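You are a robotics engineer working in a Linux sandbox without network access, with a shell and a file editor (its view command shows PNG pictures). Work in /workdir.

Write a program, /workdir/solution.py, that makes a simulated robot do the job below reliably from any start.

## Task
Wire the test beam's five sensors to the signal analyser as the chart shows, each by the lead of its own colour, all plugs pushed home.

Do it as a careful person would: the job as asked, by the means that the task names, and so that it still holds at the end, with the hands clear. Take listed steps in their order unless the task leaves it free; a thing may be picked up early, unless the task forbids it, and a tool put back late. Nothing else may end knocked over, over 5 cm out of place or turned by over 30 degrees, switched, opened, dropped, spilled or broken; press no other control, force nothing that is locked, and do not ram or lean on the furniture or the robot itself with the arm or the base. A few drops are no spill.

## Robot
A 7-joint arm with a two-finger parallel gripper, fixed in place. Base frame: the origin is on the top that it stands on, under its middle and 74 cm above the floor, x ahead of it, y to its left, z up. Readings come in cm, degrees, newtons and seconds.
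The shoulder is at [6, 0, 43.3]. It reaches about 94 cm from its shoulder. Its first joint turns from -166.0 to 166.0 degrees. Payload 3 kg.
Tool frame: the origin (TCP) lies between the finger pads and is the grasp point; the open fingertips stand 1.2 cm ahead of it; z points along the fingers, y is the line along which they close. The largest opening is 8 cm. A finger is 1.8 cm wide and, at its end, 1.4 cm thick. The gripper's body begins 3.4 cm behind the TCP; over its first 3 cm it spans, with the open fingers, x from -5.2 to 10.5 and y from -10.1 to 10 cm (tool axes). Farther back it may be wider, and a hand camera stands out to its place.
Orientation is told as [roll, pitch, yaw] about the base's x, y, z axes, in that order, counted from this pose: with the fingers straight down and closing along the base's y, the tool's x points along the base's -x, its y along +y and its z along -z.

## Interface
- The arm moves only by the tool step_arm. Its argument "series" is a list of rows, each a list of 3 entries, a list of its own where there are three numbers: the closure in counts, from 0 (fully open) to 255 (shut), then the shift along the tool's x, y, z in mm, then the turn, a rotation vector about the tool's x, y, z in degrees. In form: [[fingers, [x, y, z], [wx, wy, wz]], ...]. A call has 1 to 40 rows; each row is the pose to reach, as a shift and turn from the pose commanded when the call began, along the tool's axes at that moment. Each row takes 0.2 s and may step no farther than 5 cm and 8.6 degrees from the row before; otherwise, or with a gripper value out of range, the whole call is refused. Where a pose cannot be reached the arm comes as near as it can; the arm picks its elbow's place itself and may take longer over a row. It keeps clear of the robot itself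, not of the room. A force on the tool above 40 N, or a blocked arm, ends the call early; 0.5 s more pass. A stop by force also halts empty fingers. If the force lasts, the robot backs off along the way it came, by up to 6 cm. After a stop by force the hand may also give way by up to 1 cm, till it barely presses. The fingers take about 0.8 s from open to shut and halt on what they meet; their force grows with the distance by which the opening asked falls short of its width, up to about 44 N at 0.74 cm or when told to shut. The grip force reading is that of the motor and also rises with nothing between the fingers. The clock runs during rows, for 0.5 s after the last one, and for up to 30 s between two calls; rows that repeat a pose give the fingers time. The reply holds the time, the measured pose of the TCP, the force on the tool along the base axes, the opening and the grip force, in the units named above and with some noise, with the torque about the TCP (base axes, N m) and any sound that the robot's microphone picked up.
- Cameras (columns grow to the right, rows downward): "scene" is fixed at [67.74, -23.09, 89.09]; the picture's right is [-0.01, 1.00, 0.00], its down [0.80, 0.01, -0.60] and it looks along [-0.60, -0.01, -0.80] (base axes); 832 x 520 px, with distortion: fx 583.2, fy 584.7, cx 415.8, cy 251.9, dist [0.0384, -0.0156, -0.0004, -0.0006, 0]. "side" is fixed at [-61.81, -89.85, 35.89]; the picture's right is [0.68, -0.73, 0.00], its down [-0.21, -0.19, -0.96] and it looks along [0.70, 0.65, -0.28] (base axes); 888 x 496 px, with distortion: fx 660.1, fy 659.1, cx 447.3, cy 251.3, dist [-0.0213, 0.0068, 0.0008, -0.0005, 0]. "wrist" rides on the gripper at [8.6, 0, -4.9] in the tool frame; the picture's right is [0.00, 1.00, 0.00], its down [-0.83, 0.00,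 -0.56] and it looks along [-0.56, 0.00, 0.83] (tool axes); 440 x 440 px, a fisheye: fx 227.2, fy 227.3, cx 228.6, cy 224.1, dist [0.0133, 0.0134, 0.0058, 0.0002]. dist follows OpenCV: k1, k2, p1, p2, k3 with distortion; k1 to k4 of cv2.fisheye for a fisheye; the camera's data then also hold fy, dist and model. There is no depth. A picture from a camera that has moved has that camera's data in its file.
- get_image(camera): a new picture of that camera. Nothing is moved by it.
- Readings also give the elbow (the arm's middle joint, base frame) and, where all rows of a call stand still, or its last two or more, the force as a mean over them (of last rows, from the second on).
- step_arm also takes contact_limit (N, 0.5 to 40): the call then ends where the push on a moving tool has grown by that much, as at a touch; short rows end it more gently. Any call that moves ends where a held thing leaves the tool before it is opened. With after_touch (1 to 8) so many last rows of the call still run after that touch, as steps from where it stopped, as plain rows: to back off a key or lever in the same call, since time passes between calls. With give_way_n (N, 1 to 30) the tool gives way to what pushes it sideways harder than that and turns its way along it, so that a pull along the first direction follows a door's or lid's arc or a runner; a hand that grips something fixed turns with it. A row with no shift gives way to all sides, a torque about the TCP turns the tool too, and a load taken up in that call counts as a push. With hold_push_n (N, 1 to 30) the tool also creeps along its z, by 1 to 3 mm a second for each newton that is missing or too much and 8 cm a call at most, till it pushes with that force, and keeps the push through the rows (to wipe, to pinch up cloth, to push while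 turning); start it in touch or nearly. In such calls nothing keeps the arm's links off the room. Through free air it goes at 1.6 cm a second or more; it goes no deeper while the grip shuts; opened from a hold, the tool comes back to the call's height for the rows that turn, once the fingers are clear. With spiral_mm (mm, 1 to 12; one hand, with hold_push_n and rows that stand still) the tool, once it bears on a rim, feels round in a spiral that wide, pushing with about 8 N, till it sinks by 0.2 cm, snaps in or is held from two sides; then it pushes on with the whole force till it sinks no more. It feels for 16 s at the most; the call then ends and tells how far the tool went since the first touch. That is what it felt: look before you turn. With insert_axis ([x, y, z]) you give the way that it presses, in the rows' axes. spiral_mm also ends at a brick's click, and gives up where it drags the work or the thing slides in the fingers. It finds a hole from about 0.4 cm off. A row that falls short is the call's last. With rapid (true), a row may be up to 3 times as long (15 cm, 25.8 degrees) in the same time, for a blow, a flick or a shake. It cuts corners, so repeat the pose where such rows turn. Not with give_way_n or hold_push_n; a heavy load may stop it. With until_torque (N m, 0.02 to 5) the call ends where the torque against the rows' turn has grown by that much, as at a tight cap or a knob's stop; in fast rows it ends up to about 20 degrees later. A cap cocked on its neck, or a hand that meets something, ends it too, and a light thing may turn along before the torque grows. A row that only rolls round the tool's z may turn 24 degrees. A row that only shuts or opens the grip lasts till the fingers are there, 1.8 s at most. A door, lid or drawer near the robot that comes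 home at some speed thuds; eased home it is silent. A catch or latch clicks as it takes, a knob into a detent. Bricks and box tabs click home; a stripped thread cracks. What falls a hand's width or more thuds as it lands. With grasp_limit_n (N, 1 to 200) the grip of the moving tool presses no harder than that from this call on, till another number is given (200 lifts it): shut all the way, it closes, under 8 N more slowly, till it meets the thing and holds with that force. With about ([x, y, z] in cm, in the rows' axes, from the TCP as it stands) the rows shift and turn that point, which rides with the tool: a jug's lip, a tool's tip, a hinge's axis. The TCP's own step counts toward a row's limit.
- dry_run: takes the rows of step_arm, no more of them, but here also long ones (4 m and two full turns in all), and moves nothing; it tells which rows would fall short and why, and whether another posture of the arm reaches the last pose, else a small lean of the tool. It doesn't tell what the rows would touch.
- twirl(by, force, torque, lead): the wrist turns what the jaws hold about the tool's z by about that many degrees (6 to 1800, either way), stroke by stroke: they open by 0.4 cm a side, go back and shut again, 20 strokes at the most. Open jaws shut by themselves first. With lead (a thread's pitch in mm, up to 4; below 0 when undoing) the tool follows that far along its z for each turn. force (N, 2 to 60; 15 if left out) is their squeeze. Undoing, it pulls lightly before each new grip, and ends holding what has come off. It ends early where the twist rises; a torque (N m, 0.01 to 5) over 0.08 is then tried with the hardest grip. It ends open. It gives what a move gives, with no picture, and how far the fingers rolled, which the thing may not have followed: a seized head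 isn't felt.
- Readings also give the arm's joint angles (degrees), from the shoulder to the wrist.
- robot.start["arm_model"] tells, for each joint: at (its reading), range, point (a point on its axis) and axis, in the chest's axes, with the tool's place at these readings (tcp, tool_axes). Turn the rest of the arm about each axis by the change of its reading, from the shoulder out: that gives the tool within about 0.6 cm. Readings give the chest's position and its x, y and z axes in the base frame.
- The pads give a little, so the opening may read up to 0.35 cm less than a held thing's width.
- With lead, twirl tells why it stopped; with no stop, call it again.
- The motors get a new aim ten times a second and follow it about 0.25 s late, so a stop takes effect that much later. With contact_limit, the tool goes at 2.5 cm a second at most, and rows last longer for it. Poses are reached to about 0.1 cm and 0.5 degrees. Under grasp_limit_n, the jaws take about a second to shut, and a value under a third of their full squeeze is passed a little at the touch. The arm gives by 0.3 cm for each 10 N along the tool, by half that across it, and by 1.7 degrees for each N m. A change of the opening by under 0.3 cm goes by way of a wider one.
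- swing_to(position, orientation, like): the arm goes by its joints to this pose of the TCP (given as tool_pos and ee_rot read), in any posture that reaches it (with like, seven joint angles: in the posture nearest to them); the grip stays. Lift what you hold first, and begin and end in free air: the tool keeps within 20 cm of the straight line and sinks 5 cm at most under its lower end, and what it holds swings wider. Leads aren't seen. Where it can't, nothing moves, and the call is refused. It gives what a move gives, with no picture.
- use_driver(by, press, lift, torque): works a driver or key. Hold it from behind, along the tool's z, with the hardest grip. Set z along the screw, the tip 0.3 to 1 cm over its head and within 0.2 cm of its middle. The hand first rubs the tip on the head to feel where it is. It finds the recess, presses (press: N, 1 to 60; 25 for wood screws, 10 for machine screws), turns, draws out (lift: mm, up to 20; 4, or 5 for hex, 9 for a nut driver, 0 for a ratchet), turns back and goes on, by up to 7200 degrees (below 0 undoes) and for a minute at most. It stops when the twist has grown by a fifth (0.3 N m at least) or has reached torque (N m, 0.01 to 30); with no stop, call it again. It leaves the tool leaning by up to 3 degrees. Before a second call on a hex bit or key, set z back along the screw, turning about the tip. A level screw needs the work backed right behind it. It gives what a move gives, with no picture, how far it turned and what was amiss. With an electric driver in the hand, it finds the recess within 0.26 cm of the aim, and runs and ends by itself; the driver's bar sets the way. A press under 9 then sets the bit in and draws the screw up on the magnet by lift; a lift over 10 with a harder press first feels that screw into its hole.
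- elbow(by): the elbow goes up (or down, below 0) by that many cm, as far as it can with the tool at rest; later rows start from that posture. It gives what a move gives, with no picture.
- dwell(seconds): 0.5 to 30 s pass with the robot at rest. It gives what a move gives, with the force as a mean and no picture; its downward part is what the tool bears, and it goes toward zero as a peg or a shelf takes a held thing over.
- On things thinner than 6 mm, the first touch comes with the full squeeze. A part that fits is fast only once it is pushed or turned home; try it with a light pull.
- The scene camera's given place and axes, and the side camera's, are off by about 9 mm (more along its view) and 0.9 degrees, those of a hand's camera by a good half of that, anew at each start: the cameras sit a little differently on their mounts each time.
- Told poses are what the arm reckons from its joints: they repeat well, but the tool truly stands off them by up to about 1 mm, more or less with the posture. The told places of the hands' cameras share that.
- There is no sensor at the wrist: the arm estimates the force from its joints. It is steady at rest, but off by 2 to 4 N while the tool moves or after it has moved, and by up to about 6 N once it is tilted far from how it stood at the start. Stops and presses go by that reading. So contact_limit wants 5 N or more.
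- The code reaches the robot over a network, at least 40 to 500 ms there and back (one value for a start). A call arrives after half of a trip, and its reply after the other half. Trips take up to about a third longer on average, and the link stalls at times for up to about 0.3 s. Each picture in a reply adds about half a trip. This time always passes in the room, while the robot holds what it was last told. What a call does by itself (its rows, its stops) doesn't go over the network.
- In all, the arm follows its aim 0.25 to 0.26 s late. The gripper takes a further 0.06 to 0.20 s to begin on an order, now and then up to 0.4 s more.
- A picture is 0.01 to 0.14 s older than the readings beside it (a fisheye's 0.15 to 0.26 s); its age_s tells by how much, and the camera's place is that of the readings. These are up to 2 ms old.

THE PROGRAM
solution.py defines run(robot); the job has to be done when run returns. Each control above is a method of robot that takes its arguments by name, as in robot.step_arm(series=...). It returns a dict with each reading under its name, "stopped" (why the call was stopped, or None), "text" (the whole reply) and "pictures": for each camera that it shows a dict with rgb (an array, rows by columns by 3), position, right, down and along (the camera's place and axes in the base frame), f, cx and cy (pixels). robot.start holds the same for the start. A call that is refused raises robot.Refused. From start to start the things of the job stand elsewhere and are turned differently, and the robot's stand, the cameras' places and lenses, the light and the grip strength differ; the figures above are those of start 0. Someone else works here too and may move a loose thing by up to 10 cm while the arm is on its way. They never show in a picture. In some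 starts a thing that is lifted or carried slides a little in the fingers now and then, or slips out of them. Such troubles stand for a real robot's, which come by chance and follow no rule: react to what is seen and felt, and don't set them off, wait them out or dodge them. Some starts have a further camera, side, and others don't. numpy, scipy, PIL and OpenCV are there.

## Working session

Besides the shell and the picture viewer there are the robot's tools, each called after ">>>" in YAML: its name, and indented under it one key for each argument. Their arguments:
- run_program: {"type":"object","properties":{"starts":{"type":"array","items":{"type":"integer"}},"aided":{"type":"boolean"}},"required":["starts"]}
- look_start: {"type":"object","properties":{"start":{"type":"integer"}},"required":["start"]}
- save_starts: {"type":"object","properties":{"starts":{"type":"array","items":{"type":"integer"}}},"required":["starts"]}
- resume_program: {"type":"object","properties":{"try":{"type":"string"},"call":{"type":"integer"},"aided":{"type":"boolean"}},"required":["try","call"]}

Start 0 reads:
t: 0.0
tool_pos: [-19.64, -51.32, 30.75]
ee_rot: [0.0, 0.0, 0.0]
force: [0.0, 0.0, 0.0]
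wrist_torque: [0.0, 0.0, 0.0]
width: 8.0
grasp_force: 0.1
joint angles: [-115.5, 13.1, -1.1, 120.9, 0.4, 46.0, -116.9]
elbow: [-0.69, -13.69, 72.21]
chest position: [0.01, -0.01, 43.3]
chest axes: [[1.0, -0.0004, 0.0], [0.0004, 1.0, 0.0], [0.0, 0.0, 1.0]]
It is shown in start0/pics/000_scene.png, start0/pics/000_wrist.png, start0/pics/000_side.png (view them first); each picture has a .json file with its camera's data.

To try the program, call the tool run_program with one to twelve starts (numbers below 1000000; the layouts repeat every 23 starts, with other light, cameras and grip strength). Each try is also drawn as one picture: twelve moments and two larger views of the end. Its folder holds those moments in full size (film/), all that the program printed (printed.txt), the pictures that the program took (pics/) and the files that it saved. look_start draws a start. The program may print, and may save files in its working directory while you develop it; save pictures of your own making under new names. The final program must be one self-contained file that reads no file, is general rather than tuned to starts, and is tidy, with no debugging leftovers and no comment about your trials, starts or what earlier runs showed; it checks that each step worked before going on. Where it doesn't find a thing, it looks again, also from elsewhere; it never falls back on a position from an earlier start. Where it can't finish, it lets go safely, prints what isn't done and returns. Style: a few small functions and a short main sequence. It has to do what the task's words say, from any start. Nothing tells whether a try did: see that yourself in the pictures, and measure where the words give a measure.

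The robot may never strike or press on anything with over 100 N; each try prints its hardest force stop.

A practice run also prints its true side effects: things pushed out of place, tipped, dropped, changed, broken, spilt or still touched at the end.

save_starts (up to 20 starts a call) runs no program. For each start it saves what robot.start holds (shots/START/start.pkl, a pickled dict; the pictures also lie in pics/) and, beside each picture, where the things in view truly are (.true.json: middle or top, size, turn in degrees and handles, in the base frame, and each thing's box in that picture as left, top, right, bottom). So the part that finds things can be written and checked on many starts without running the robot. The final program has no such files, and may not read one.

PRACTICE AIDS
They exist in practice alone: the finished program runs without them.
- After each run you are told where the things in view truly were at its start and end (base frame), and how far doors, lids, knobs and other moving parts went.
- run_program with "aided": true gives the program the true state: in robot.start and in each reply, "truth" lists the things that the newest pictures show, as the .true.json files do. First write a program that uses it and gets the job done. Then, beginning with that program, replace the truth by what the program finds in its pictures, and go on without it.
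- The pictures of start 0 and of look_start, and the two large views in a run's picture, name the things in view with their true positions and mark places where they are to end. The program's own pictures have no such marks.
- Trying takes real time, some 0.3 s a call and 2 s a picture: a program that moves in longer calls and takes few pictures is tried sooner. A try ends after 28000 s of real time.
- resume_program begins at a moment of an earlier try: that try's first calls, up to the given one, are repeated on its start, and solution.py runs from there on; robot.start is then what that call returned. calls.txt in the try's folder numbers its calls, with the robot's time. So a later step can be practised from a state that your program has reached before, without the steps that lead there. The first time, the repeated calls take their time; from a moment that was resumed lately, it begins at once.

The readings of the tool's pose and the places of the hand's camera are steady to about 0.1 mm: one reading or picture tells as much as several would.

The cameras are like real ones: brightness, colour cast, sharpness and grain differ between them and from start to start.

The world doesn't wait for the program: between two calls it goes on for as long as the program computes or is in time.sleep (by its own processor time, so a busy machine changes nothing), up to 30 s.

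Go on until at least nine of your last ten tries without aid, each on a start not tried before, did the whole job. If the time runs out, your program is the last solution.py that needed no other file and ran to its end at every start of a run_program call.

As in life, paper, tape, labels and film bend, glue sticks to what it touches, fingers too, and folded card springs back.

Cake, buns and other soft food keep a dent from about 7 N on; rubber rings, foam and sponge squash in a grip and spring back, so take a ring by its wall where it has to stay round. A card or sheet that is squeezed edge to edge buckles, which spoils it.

```bash
cd /workdir; ls -laR . | head -50; cat start0/pics/*.json; nproc; free -g; python3 -V; pip list 2>/dev/null
```

```text
.:
total 16
drwxr-xr-x  4 agent agent 4096 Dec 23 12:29 .
drwxr-xr-x 22 root  root  4096 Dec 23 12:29 ..
drwxr-xr-x  2 agent agent 4096 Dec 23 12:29 pics
drwxr-xr-x  3 agent agent 4096 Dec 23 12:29 start0

./pics:
total 8
drwxr-xr-x 2 agent agent 4096 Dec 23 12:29 .
drwxr-xr-x 4 agent agent 4096 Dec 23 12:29 ..

./start0:
total 12
drwxr-xr-x 3 agent agent 4096 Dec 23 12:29 .
drwxr-xr-x 4 agent agent 4096 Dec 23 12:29 ..
drwxr-xr-x 2 agent agent 4096 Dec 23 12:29 pics

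./start0/pics:
total 1568
drwxr-xr-x 2 agent agent   4096 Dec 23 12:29 .
drwxr-xr-x 3 agent agent   4096 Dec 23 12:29 ..
-rw-r--r-- 1 agent agent    276 Jan  1  1970 000_scene.json
-rw-r--r-- 1 agent agent 642765 Jan  1  1970 000_scene.png
-rw-r--r-- 1 agent agent    274 Jan  1  1970 000_side.json
-rw-r--r-- 1 agent agent 679400 Jan  1  1970 000_side.png
-rw-r--r-- 1 agent agent    271 Jan  1  1970 000_wrist.json
-rw-r--r-- 1 agent agent 258925 Jan  1  1970 000_wrist.png
{"position": [67.74, -23.09, 89.09], "right": [-0.0147, 0.9999, 0.0], "down": [0.8002, 0.0118, -0.5996], "along": [-0.5995, -0.0088, -0.8003], "f": 583.2, "cx": 415.8, "cy": 251.9, "fy": 584.7, "dist": [0.0384, -0.0156, -0.0004, -0.0006, 0], "model": "radial", "age_s": 0.127}{"position": [-61.81, -89.85, 35.89], "right": [0.6819, -0.7314, 0.0], "down": [-0.2051, -0.1912, -0.9599], "along": [0.7021, 0.6545, -0.2804], "f": 660.1, "cx": 447.3, "cy": 251.3, "fy": 659.1, "dist": [-0.0213, 0.0068, 0.0008, -0.0005, 0], "model": "radial", "age_s": 0.1}{"position": [-28.28, -51.26, 35.67], "right": [-0.0001, 1.0, -0.0014], "down": [0.8274, 0.0009, 0.5616], "along": [0.5616, -0.0011, -0.8274], "f": 227.2, "cx": 228.6, "cy": 224.1, "fy": 227.3, "dist": [0.0133, 0.0134, 0.0058, 0.0002], "model": "fisheye", "age_s": 0.157}2
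               total        used        free      shared  buff/cache   available
Mem:               3           0           3           0           0           3
Swap:              0           0           0
Python 3.13.15
```

View /workdir/start0/pics/000_scene.png

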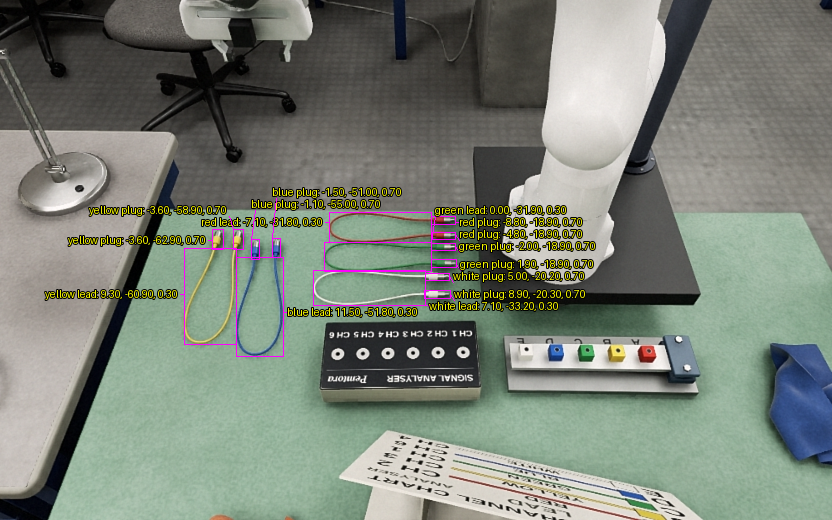

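View /workdir/start0/pics/000_wrist.png

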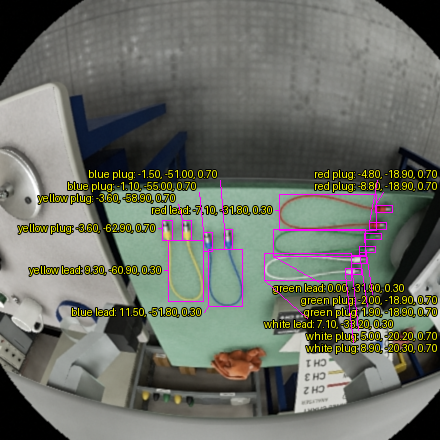

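View /workdir/start0/pics/000_side.png

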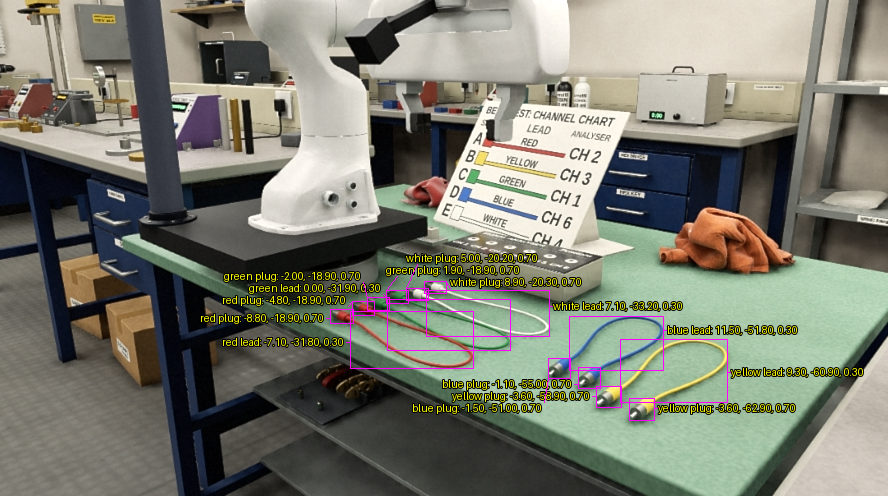

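>>> save_starts:
  starts: [0,1,2,3,4,5,6,7,8,9,10,11,12,13,14,15,16,17,18,19]

```text
shots/0: start.pkl, pics/000_scene.true.json, pics/000_wrist.true.json, pics/000_side.true.json
shots/1: start.pkl, pics/000_scene.true.json, pics/000_wrist.true.json, pics/000_side.true.json
shots/2: start.pkl, pics/000_scene.true.json, pics/000_wrist.true.json, pics/000_side.true.json
shots/3: start.pkl, pics/000_scene.true.json, pics/000_wrist.true.json, pics/000_side.true.json
shots/4: start.pkl, pics/000_scene.true.json, pics/000_wrist.true.json, pics/000_side.true.json
shots/5: start.pkl, pics/000_scene.true.json, pics/000_wrist.true.json, pics/000_side.true.json
shots/6: start.pkl, pics/000_scene.true.json, pics/000_wrist.true.json, pics/000_side.true.json
shots/7: start.pkl, pics/000_scene.true.json, pics/000_wrist.true.json, pics/000_side.true.json
shots/8: start.pkl, pics/000_scene.true.json, pics/000_wrist.true.json, pics/000_side.true.json
shots/9: start.pkl, pics/000_scene.true.json, pics/000_wrist.true.json, pics/000_side.true.json
shots/10: start.pkl, pics/000_scene.true.json, pics/000_wrist.true.json, pics/000_side.true.json
shots/11: start.pkl, pics/000_scene.true.json, pics/000_wrist.true.json, pics/000_side.true.json
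shots/12: start.pkl, pics/000_scene.true.json, pics/000_wrist.true.json, pics/000_side.true.json
shots/13: start.pkl, pics/000_scene.true.json, pics/000_wrist.true.json, pics/000_side.true.json
shots/14: start.pkl, pics/000_scene.true.json, pics/000_wrist.true.json, pics/000_side.true.json
shots/15: start.pkl, pics/000_scene.true.json, pics/000_wrist.true.json, pics/000_side.true.json
shots/16: start.pkl, pics/000_scene.true.json, pics/000_wrist.true.json, pics/000_side.true.json
shots/17: start.pkl, pics/000_scene.true.json, pics/000_wrist.true.json, pics/000_side.true.json
shots/18: start.pkl, pics/000_scene.true.json, pics/000_wrist.true.json, pics/000_side.true.json
shots/19: start.pkl, pics/000_scene.true.json, pics/000_wrist.true.json, pics/000_side.true.json
```

>>> save_starts:
  starts: [20,21,22,23,24,25,26,27,28,29,30,31,32,33,34,35,36,37,38,39]

```text
shots/20: start.pkl, pics/000_scene.true.json, pics/000_wrist.true.json, pics/000_side.true.json
shots/21: start.pkl, pics/000_scene.true.json, pics/000_wrist.true.json, pics/000_side.true.json
shots/22: start.pkl, pics/000_scene.true.json, pics/000_wrist.true.json, pics/000_side.true.json
shots/23: start.pkl, pics/000_scene.true.json, pics/000_wrist.true.json, pics/000_side.true.json
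shots/24: start.pkl, pics/000_scene.true.json, pics/000_wrist.true.json, pics/000_side.true.json
shots/25: start.pkl, pics/000_scene.true.json, pics/000_wrist.true.json, pics/000_side.true.json
shots/26: start.pkl, pics/000_scene.true.json, pics/000_wrist.true.json, pics/000_side.true.json
shots/27: start.pkl, pics/000_scene.true.json, pics/000_wrist.true.json, pics/000_side.true.json
shots/28: start.pkl, pics/000_scene.true.json, pics/000_wrist.true.json, pics/000_side.true.json
shots/29: start.pkl, pics/000_scene.true.json, pics/000_wrist.true.json, pics/000_side.true.json
shots/30: start.pkl, pics/000_scene.true.json, pics/000_wrist.true.json, pics/000_side.true.json
shots/31: start.pkl, pics/000_scene.true.json, pics/000_wrist.true.json, pics/000_side.true.json
shots/32: start.pkl, pics/000_scene.true.json, pics/000_wrist.true.json, pics/000_side.true.json
shots/33: start.pkl, pics/000_scene.true.json, pics/000_wrist.true.json, pics/000_side.true.json
shots/34: start.pkl, pics/000_scene.true.json, pics/000_wrist.true.json, pics/000_side.true.json
shots/35: start.pkl, pics/000_scene.true.json, pics/000_wrist.true.json, pics/000_side.true.json
shots/36: start.pkl, pics/000_scene.true.json, pics/000_wrist.true.json, pics/000_side.true.json
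shots/37: start.pkl, pics/000_scene.true.json, pics/000_wrist.true.json, pics/000_side.true.json
shots/38: start.pkl, pics/000_scene.true.json, pics/000_wrist.true.json, pics/000_side.true.json
shots/39: start.pkl, pics/000_scene.true.json, pics/000_wrist.true.json, pics/000_side.true.json
```

```bash
cd /workdir; ls -R shots/0; cat shots/0/pics/000_scene.true.json; python3 -c "
import pickle
s=pickle.load(open('shots/0/start.pkl','rb'))
for k,v in s.items():
    if k=='pictures':
        for c,p in v.items(): print(c,{a:(b if a!='rgb' else b.shape) for a,b in p.items()})
    else: print(k,':',v)
import numpy, scipy, cv2, PIL
print(numpy.__version__, scipy.__version__, cv2.__version__, PIL.__version__)
"; fc-list | head; python3 -c "import matplotlib"; which gcc g++
```

```text
shots/0:
pics
start.pkl

shots/0/pics:
000_scene.json
000_scene.png
000_scene.true.json
000_side.json
000_side.png
000_side.true.json
000_wrist.json
000_wrist.png
000_wrist.true.json
{"time_s": 0.0, "things": [{"name": "red lead", "centre": [-7.1, -31.8, 0.3], "corners": [[-9.4, -40.4, 0.2], [-5.1, -40.5, 0.2], [-4.8, -21.0, 0.7], [-8.8, -21.0, 0.7]], "top_z": 0.7, "box": [329, 212, 431, 242]}, {"name": "red plug", "centre": [-8.8, -18.9, 0.7], "size": [1.4, 1.4, 4.6], "yaw": 180.0, "tilt": 90, "foot_top_z": [0.0, 1.4], "box": [431, 216, 455, 224]}, {"name": "red plug", "centre": [-4.8, -18.9, 0.7], "size": [1.4, 1.4, 4.6], "yaw": 0.0, "tilt": 90, "foot_top_z": [0.0, 1.4], "box": [431, 232, 455, 239]}, {"name": "yellow lead", "centre": [9.3, -60.9, 0.3], "corners": [[-1.5, -62.9, 0.7], [17.9, -63.0, 0.2], [17.9, -58.8, 0.2], [-1.5, -58.9, 0.7]], "top_z": 0.7, "box": [184, 248, 236, 344]}, {"name": "yellow plug", "centre": [-3.6, -62.9, 0.7], "size": [1.4, 1.4, 4.6], "yaw": -90.0, "tilt": 90, "foot_top_z":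 [0.0, 1.4], "box": [212, 229, 223, 249]}, {"name": "yellow plug", "centre": [-3.6, -58.9, 0.7], "size": [1.4, 1.4, 4.6], "yaw": 90.0, "tilt": 90, "foot_top_z": [0.0, 1.4], "box": [233, 229, 243, 249]}, {"name": "green lead", "centre": [0.0, -31.9, 0.3], "corners": [[-1.8, -40.9, 0.2], [1.8, -40.9, 0.2], [1.9, -21.0, 0.7], [-2.0, -21.0, 0.7]], "top_z": 0.7, "box": [324, 242, 431, 271]}, {"name": "green plug", "centre": [-2.0, -18.9, 0.7], "size": [1.4, 1.4, 4.6], "yaw": 180.0, "tilt": 90, "foot_top_z": [-0.1, 1.5], "box": [431, 243, 455, 250]}, {"name": "green plug", "centre": [1.9, -18.9, 0.7], "size": [1.4, 1.4, 4.6], "yaw": 0.0, "tilt": 90, "foot_top_z": [0.0, 1.4], "box": [431, 259, 456, 267]}, {"name": "blue lead", "centre": [11.5, -51.8, 0.3], "corners": [[1.0, -54.8, 0.7], [20.2, -53.1, 0.2], [19.9, -48.9, 0.2], [0.6, -50.8, 0.7]], "top_z": 0.7, "box": [236, 257, 283, 356]}, {"name": "blue plug", "centre": [-1.1, -55.0, 0.7], "size": [1.4, 1.4, 4.6], "yaw": -85.0, "tilt": 90, "foot_top_z": [0.0, 1.4], "box": [251, 239, 259, 259]}, {"name": "blue plug", "centre": [-1.5, -51.0, 0.7], "size": [1.4, 1.4, 4.6], "yaw": 96.0, "tilt": 90, "foot_top_z": [0.0, 1.4], "box": [272, 238, 280, 257]}, {"name": "white lead", "centre": [7.1, -33.2, 0.3], "corners": [[5.1, -41.8, 0.2], [9.3, -41.8, 0.2], [8.9, -22.3, 0.7], [5.0, -22.3, 0.7]], "top_z": 0.7, "box": [313, 270, 425, 305]}, {"name": "white plug", "centre": [5.0, -20.2, 0.7], "size": [1.4, 1.4, 4.6], "yaw": 180.0, "tilt": 90, "foot_top_z": [0.0, 1.4], "box": [425, 273, 449, 280]}, {"name": "white plug", "centre": [8.9, -20.3, 0.7], "size": [1.4, 1.4, 4.6], "yaw": 0.0, "tilt": 90, "foot_top_z": [0.0, 1.4], "box": [424, 290, 450, 298]}]}stopped : None
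text : t: 0.0
tool_pos: [-19.64, -51.32, 30.75]
ee_rot: [0.0, 0.0, 0.0]
force: [0.0, 0.0, 0.0]
wrist_torque: [0.0, 0.0, 0.0]
width: 8.0
grasp_force: 0.1
joint angles: [-115.5, 13.1, -1.1, 120.9, 0.4, 46.0, -116.9]
elbow: [-0.69, -13.69, 72.21]
chest position: [0.01, -0.01, 43.3]
chest axes: [[1.0, -0.0004, 0.0], [0.0004, 1.0, 0.0], [0.0, 0.0, 1.0]]
t : 0.0
tool_pos : [-19.64, -51.32, 30.75]
ee_rot : [0.0, 0.0, 0.0]
force : [0.0, 0.0, 0.0]
wrist_torque : [0.0, 0.0, 0.0]
width : 8.0
grasp_force : 0.1
joint angles : [-115.5, 13.1, -1.1, 120.9, 0.4, 46.0, -116.9]
elbow : [-0.69, -13.69, 72.21]
chest position : [0.01, -0.01, 43.3]
chest axes : [[1.0, -0.0004, 0.0], [0.0004, 1.0, 0.0], [0.0, 0.0, 1.0]]
scene {'position': array([ 67.74, -23.09,  89.09]), 'right': array([-0.0147,  0.9999,  0.    ]), 'down': array([ 0.8002,  0.0118, -0.5996]), 'along': array([-0.5995, -0.0088, -0.8003]), 'f': 583.2, 'cx': 415.8, 'cy': 251.9, 'fy': 584.7, 'dist': array([ 0.0384, -0.0156, -0.0004, -0.0006,  0.    ]), 'model': 'radial', 'age_s': 0.127, 'rgb': (520, 832, 3)}
wrist {'position': array([-28.28, -51.26,  35.67]), 'right': array([-1.0e-04,  1.0e+00, -1.4e-03]), 'down': array([0.8274, 0.0009, 0.5616]), 'along': array([ 0.5616, -0.0011, -0.8274]), 'f': 227.2, 'cx': 228.6, 'cy': 224.1, 'fy': 227.3, 'dist': array([0.0133, 0.0134, 0.0058, 0.0002]), 'model': 'fisheye', 'age_s': 0.157, 'rgb': (440, 440, 3)}
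side {'position': array([-61.81, -89.85,  35.89]), 'right': array([ 0.6819, -0.7314,  0.    ]), 'down': array([-0.2051, -0.1912, -0.9599]), 'along': array([ 0.7021,  0.6545, -0.2804]), 'f': 660.1, 'cx': 447.3, 'cy': 251.3, 'fy': 659.1, 'dist': array([-0.0213,  0.0068,  0.0008, -0.0005,  0.    ]), 'model': 'radial', 'age_s': 0.1, 'rgb': (496, 888, 3)}
arm_model : {'at': [-115.45, 13.13, -1.1, 120.89, 0.4, 45.96, -116.85], 'range': [[-164.0, 164.0], [-99.0, 99.0], [-164.0, 164.0], [6.0, 174.0], [-164.0, 164.0], [-33.0, 179.0], [-209.0, 119.0]], 'point': [[6.0, 0.0, 0.0], [6.0, 0.0, 0.0], [2.91, -6.48, 30.78], [-0.68, -13.67, 28.9], [-15.66, -43.46, 8.15], [-15.66, -43.46, 8.15], [-19.62, -51.32, -2.55]], 'axis': [[0.0, 0.0, 1.0], [0.9029, -0.4298, 0.0], [-0.0976, -0.2052, 0.9738], [0.8947, -0.4466, -0.0044], [-0.3239, -0.642, -0.6949], [0.8926, -0.4509, 0.0006], [0.0003, -0.0006, -1.0]], 'slides': [False, False, False, False, False, False, False], 'tcp': [-19.62, -51.33, -12.55], 'tool_axes': [[-1.0, -0.0008, -0.0003], [-0.0008, 1.0, -0.0006], [0.0003, -0.0006, -1.0]]}
2.3.5 1.16.1 4.12.0 12.3.0bash: fc-list: command not found
Traceback (most recent call last):
  File "<string>", line 1, in <module>
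    import matplotlib
ModuleNotFoundError: No module named 'matplotlib'
which: no gcc in (/usr/local/sbin:/usr/local/bin:/usr/sbin:/usr/bin:/sbin:/bin)
which: no g++ in (/usr/local/sbin:/usr/local/bin:/usr/sbin:/usr/bin:/sbin:/bin)
```

```bash
cd /workdir; mkdir -p v; cat > mont.py <<'E'
import cv2, numpy as np, sys
def mont(ims, cols, path, scale=1.0):
    ims=[cv2.resize(i,None,fx=scale,fy=scale,interpolation=cv2.INTER_AREA if scale<1 else cv2.INTER_CUBIC) if scale!=1 else i for i in ims]
    h=max(i.shape[0] for i in ims); w=max(i.shape[1] for i in ims)
    rows=(len(ims)+cols-1)//cols
    o=np.zeros((rows*h,cols*w,3),np.uint8)
    for k,i in enumerate(ims):
        if i.ndim==2: i=np.dstack([i]*3)
        o[k//cols*h:k//cols*h+i.shape[0],k%cols*w:k%cols*w+i.shape[1]]=i
    cv2.imwrite(path,o)
E
python3 -c "
from mont import *
import pickle
for a in range(0,24,6):
    ims=[]
    for s in range(a,a+6):
        i=cv2.imread(f'shots/{s}/pics/000_scene.png'); cv2.putText(i,str(s),(10,30),0,1,(0,0,255),2); ims.append(i)
    mont(ims,2,f'v/sc{a}.png')
for s in range(40):
    d=pickle.load(open(f'shots/{s}/start.pkl','rb'))
    p=d['pictures']
    print(s,d['tool_pos'],d['ee_rot'],d['chest position'],list(p),p['scene']['position'],p['scene']['along'],p['scene']['f'],p['scene']['rgb'].shape,p['wrist']['f'],p['wrist']['rgb'].shape)
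"
```

```text
0 [-19.64, -51.32, 30.75] [0.0, 0.0, 0.0] [0.01, -0.01, 43.3] ['scene', 'wrist', 'side'] [ 67.74 -23.09  89.09] [-0.5995 -0.0088 -0.8003] 583.2 (520, 832, 3) 227.2 (440, 440, 3)
1 [33.15, -37.59, 28.9] [0.0, 0.0, 0.0] [-0.01, -0.01, 43.3] ['scene', 'wrist', 'side'] [ -15.82 -103.18   70.14] [ 0.169   0.7471 -0.6429] 597.3 (520, 832, 3) 227.2 (440, 440, 3)
2 [14.91, -46.22, 30.52] [0.0, 0.0, 0.0] [-0.01, 0.01, 43.3] ['scene', 'wrist', 'side'] [ 66.15 -33.24  94.23] [-0.4608  0.0088 -0.8875] 706.6 (520, 832, 3) 227.2 (440, 440, 3)
3 [-18.43, -43.92, 25.81] [0.0, 0.0, -0.1] [-0.0, -0.01, 43.3] ['scene', 'wrist', 'side'] [ -25.59 -107.04   65.86] [ 0.384   0.7351 -0.5587] 647.1 (520, 832, 3) 227.2 (440, 440, 3)
4 [23.5, -41.36, 27.93] [0.0, 0.0, 0.0] [-0.01, -0.0, 43.3] ['scene', 'wrist', 'side'] [ -69.65 -120.63  130.62] [ 0.4364  0.5487 -0.7131] 706.6 (520, 832, 3) 227.2 (440, 440, 3)
5 [19.8, -44.26, 26.11] [0.0, 0.0, -0.1] [0.0, -0.0, 43.3] ['scene', 'wrist', 'side'] [ -67.62 -135.57  128.29] [ 0.3995  0.6263 -0.6694] 706.6 (520, 832, 3) 227.2 (440, 440, 3)
6 [26.22, -38.59, 36.13] [0.0, 0.1, 0.0] [-0.0, 0.01, 43.31] ['scene', 'wrist', 'side'] [ -46.82 -142.42  125.57] [ 0.2768  0.6752 -0.6837] 706.6 (520, 832, 3) 227.2 (440, 440, 3)
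7 [1.13, -47.94, 26.85] [-0.1, 0.0, 0.0] [0.0, 0.02, 43.32] ['scene', 'wrist', 'side'] [ 61.67 -15.58  99.59] [-0.397  -0.2597 -0.8803] 517.1 (520, 832, 3) 227.2 (440, 440, 3)
8 [-5.52, -47.85, 30.61] [0.0, 0.0, -0.1] [-0.01, -0.0, 43.3] ['scene', 'wrist', 'side'] [ 47.43 -64.66  88.54] [-0.4152  0.3556 -0.8374] 639.3 (520, 832, 3) 227.2 (440, 440, 3)
9 [-21.29, -50.92, 32.08] [0.0, 0.0, 0.0] [0.0, 0.0, 43.3] ['scene', 'wrist', 'side'] [ -25.16 -136.07   95.53] [ 0.2744  0.7242 -0.6327] 706.6 (520, 832, 3) 227.2 (440, 440, 3)
10 [-5.5, -48.39, 28.24] [0.0, 0.0, -0.1] [0.02, -0.02, 43.31] ['scene', 'wrist', 'side'] [ -23.49 -128.31   79.95] [ 0.1999  0.7919 -0.5771] 706.6 (520, 832, 3) 227.2 (440, 440, 3)
11 [17.91, -48.63, 33.14] [0.1, 0.0, -0.1] [0.01, -0.0, 43.3] ['scene', 'wrist', 'side'] [-58.79 -94.41  66.89] [ 0.6737  0.5112 -0.5336] 701.3 (520, 832, 3) 227.2 (440, 440, 3)
12 [-17.53, -37.35, 30.05] [0.0, 0.0, 0.0] [-0.01, 0.02, 43.29] ['scene', 'wrist', 'side'] [70.96 -0.73 83.25] [-0.582  -0.2279 -0.7806] 508.9 (520, 832, 3) 227.2 (440, 440, 3)
13 [29.56, -30.25, 33.9] [0.1, 0.0, 0.0] [-0.0, -0.01, 43.31] ['scene', 'wrist', 'side'] [-34.72 -85.54  84.04] [ 0.3539  0.5789 -0.7346] 558.1 (520, 832, 3) 227.2 (440, 440, 3)
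14 [14.79, -52.59, 35.7] [0.0, 0.0, -0.1] [0.0, 0.0, 43.3] ['scene', 'wrist', 'side'] [ -98.44 -126.13  102.97] [ 0.6131  0.5772 -0.5393] 706.6 (520, 832, 3) 227.2 (440, 440, 3)
15 [19.74, -47.01, 27.13] [0.0, 0.0, 0.0] [-0.0, 0.0, 43.31] ['scene', 'wrist', 'side'] [-33.29 -75.88  98.69] [ 0.4565  0.3684 -0.8099] 596.5 (520, 832, 3) 227.2 (440, 440, 3)
16 [-15.12, -42.28, 28.12] [0.1, 0.0, -0.1] [-0.01, -0.01, 43.31] ['scene', 'wrist', 'side'] [ -60.68 -123.41   82.05] [ 0.5426  0.664  -0.5144] 706.6 (520, 832, 3) 227.2 (440, 440, 3)
17 [36.05, -32.45, 30.03] [0.0, 0.0, 0.0] [0.0, 0.0, 43.31] ['scene', 'wrist', 'side'] [ -25.77 -141.49   95.03] [ 0.2708  0.736  -0.6204] 706.6 (520, 832, 3) 227.2 (440, 440, 3)
18 [25.51, -38.35, 29.45] [0.1, 0.1, 0.0] [-0.01, 0.02, 43.28] ['scene', 'wrist', 'side'] [ -49.87 -127.82   85.67] [ 0.4634  0.6945 -0.5503] 706.6 (520, 832, 3) 227.2 (440, 440, 3)
19 [-4.85, -43.0, 25.94] [0.0, 0.0, 0.0] [0.0, 0.01, 43.3] ['scene', 'wrist', 'side'] [ 62.04 -52.98  81.46] [-0.5672  0.3049 -0.765 ] 678.2 (520, 832, 3) 227.2 (440, 440, 3)
20 [23.47, -42.77, 32.03] [0.0, 0.0, 0.0] [0.01, -0.0, 43.29] ['scene', 'wrist', 'side'] [-14.2  -97.17  83.91] [ 0.267   0.6217 -0.7364] 616.8 (520, 832, 3) 227.2 (440, 440, 3)
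21 [1.95, -45.03, 27.88] [0.0, 0.0, 0.0] [-0.0, 0.01, 43.31] ['scene', 'wrist', 'side'] [ -13.87 -113.94   67.37] [ 0.2716  0.7725 -0.574 ] 631.7 (520, 832, 3) 227.2 (440, 440, 3)
22 [18.33, -44.2, 29.36] [0.0, 0.0, 0.0] [-0.0, 0.0, 43.3] ['scene', 'wrist', 'side'] [ 75.77 -13.06  72.67] [-0.7265 -0.0877 -0.6815] 616.3 (520, 832, 3) 227.2 (440, 440, 3)
23 [36.87, -31.51, 35.23] [0.0, 0.0, 0.0] [-0.02, 0.0, 43.28] ['scene', 'wrist', 'side'] [-31.07 -66.41  95.92] [ 0.3674  0.4011 -0.8391] 528.2 (520, 832, 3) 227.2 (440, 440, 3)
24 [8.03, -39.72, 28.98] [0.1, 0.0, 0.0] [0.02, -0.0, 43.31] ['scene', 'wrist', 'side'] [ 74.72 -21.4   80.36] [-0.6719 -0.0053 -0.7407] 706.6 (520, 832, 3) 227.2 (440, 440, 3)
25 [4.27, -41.33, 33.63] [0.0, 0.0, -0.1] [-0.0, -0.01, 43.3] ['scene', 'wrist', 'side'] [ 93.13 -15.84 116.71] [-0.588  -0.1272 -0.7988] 706.6 (520, 832, 3) 227.2 (440, 440, 3)
26 [23.05, -38.29, 35.14] [0.0, 0.0, -0.1] [-0.01, 0.0, 43.31] ['scene', 'wrist', 'side'] [-20.94 -99.59  78.87] [ 0.3344  0.6461 -0.6861] 648.8 (520, 832, 3) 227.2 (440, 440, 3)
27 [-16.18, -36.44, 28.94] [0.1, 0.0, -0.1] [0.0, 0.02, 43.3] ['scene', 'wrist', 'side'] [-14.89 -75.57  89.95] [ 0.1642  0.4852 -0.8588] 525.4 (520, 832, 3) 227.2 (440, 440, 3)
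28 [13.66, -36.86, 30.27] [0.0, 0.0, 0.0] [-0.01, -0.01, 43.3] ['scene', 'wrist', 'side'] [ 81.51 -15.43 122.33] [-0.5589 -0.0691 -0.8263] 706.6 (520, 832, 3) 227.2 (440, 440, 3)
29 [10.36, -47.37, 27.02] [0.1, 0.0, -0.2] [-0.01, -0.01, 43.3] ['scene', 'wrist', 'side'] [-47.82 -86.97  62.64] [ 0.5509  0.6003 -0.5798] 658.9 (520, 832, 3) 227.2 (440, 440, 3)
30 [15.88, -52.08, 30.44] [0.0, -0.1, -0.1] [-0.0, 0.0, 43.31] ['scene', 'wrist', 'side'] [-51.54 -98.9   69.69] [ 0.6174  0.5439 -0.5683] 677.6 (520, 832, 3) 227.2 (440, 440, 3)
31 [-7.18, -44.37, 28.11] [-0.1, 0.1, 0.1] [0.0, -0.0, 43.3] ['scene', 'wrist', 'side'] [  5.21 -96.21  76.45] [-0.0304  0.6796 -0.733 ] 601.3 (520, 832, 3) 227.2 (440, 440, 3)
32 [-9.14, -52.28, 30.49] [0.0, 0.0, -0.1] [-0.0, -0.01, 43.31] ['scene', 'wrist', 'side'] [ -47.72 -158.33  124.29] [ 0.3448  0.6853 -0.6415] 706.6 (520, 832, 3) 227.2 (440, 440, 3)
33 [40.4, -32.21, 28.29] [0.0, 0.0, -0.1] [0.01, 0.01, 43.3] ['scene', 'wrist', 'side'] [-10.13 -85.26  82.57] [ 0.1393  0.5753 -0.806 ] 542.2 (520, 832, 3) 227.2 (440, 440, 3)
34 [33.01, -35.49, 31.62] [0.1, 0.1, -0.1] [0.0, 0.0, 43.3] ['scene', 'wrist', 'side'] [ -44.37 -100.46   74.95] [ 0.5405  0.5655 -0.6229] 660.4 (520, 832, 3) 227.2 (440, 440, 3)
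35 [-19.81, -32.02, 29.11] [-0.1, 0.1, -0.1] [-0.01, 0.02, 43.3] ['scene', 'wrist', 'side'] [-51.23 -76.72  73.6 ] [ 0.5772  0.4945 -0.6498] 617.2 (520, 832, 3) 227.2 (440, 440, 3)
36 [5.89, -40.63, 26.3] [0.0, 0.0, -0.1] [0.0, -0.0, 43.29] ['scene', 'wrist', 'side'] [-56.37 -81.65  69.42] [ 0.6119  0.5216 -0.5945] 674.4 (520, 832, 3) 227.2 (440, 440, 3)
37 [-21.37, -39.64, 32.91] [0.0, 0.0, 0.0] [-0.01, 0.0, 43.31] ['scene', 'wrist', 'side'] [-29.59 -89.18  75.44] [ 0.299   0.6346 -0.7127] 559.0 (520, 832, 3) 227.2 (440, 440, 3)
38 [10.79, -50.04, 36.67] [0.0, 0.0, 0.0] [0.0, -0.01, 43.3] ['scene', 'wrist', 'side'] [-51.1  -70.47  90.95] [ 0.6083  0.2985 -0.7354] 688.1 (520, 832, 3) 227.2 (440, 440, 3)
39 [36.99, -28.67, 30.42] [0.0, 0.0, -0.1] [0.0, 0.0, 43.3] ['scene', 'wrist', 'side'] [ -41.64 -126.01   93.95] [ 0.3984  0.6835 -0.6116] 706.6 (520, 832, 3) 227.2 (440, 440, 3)
```

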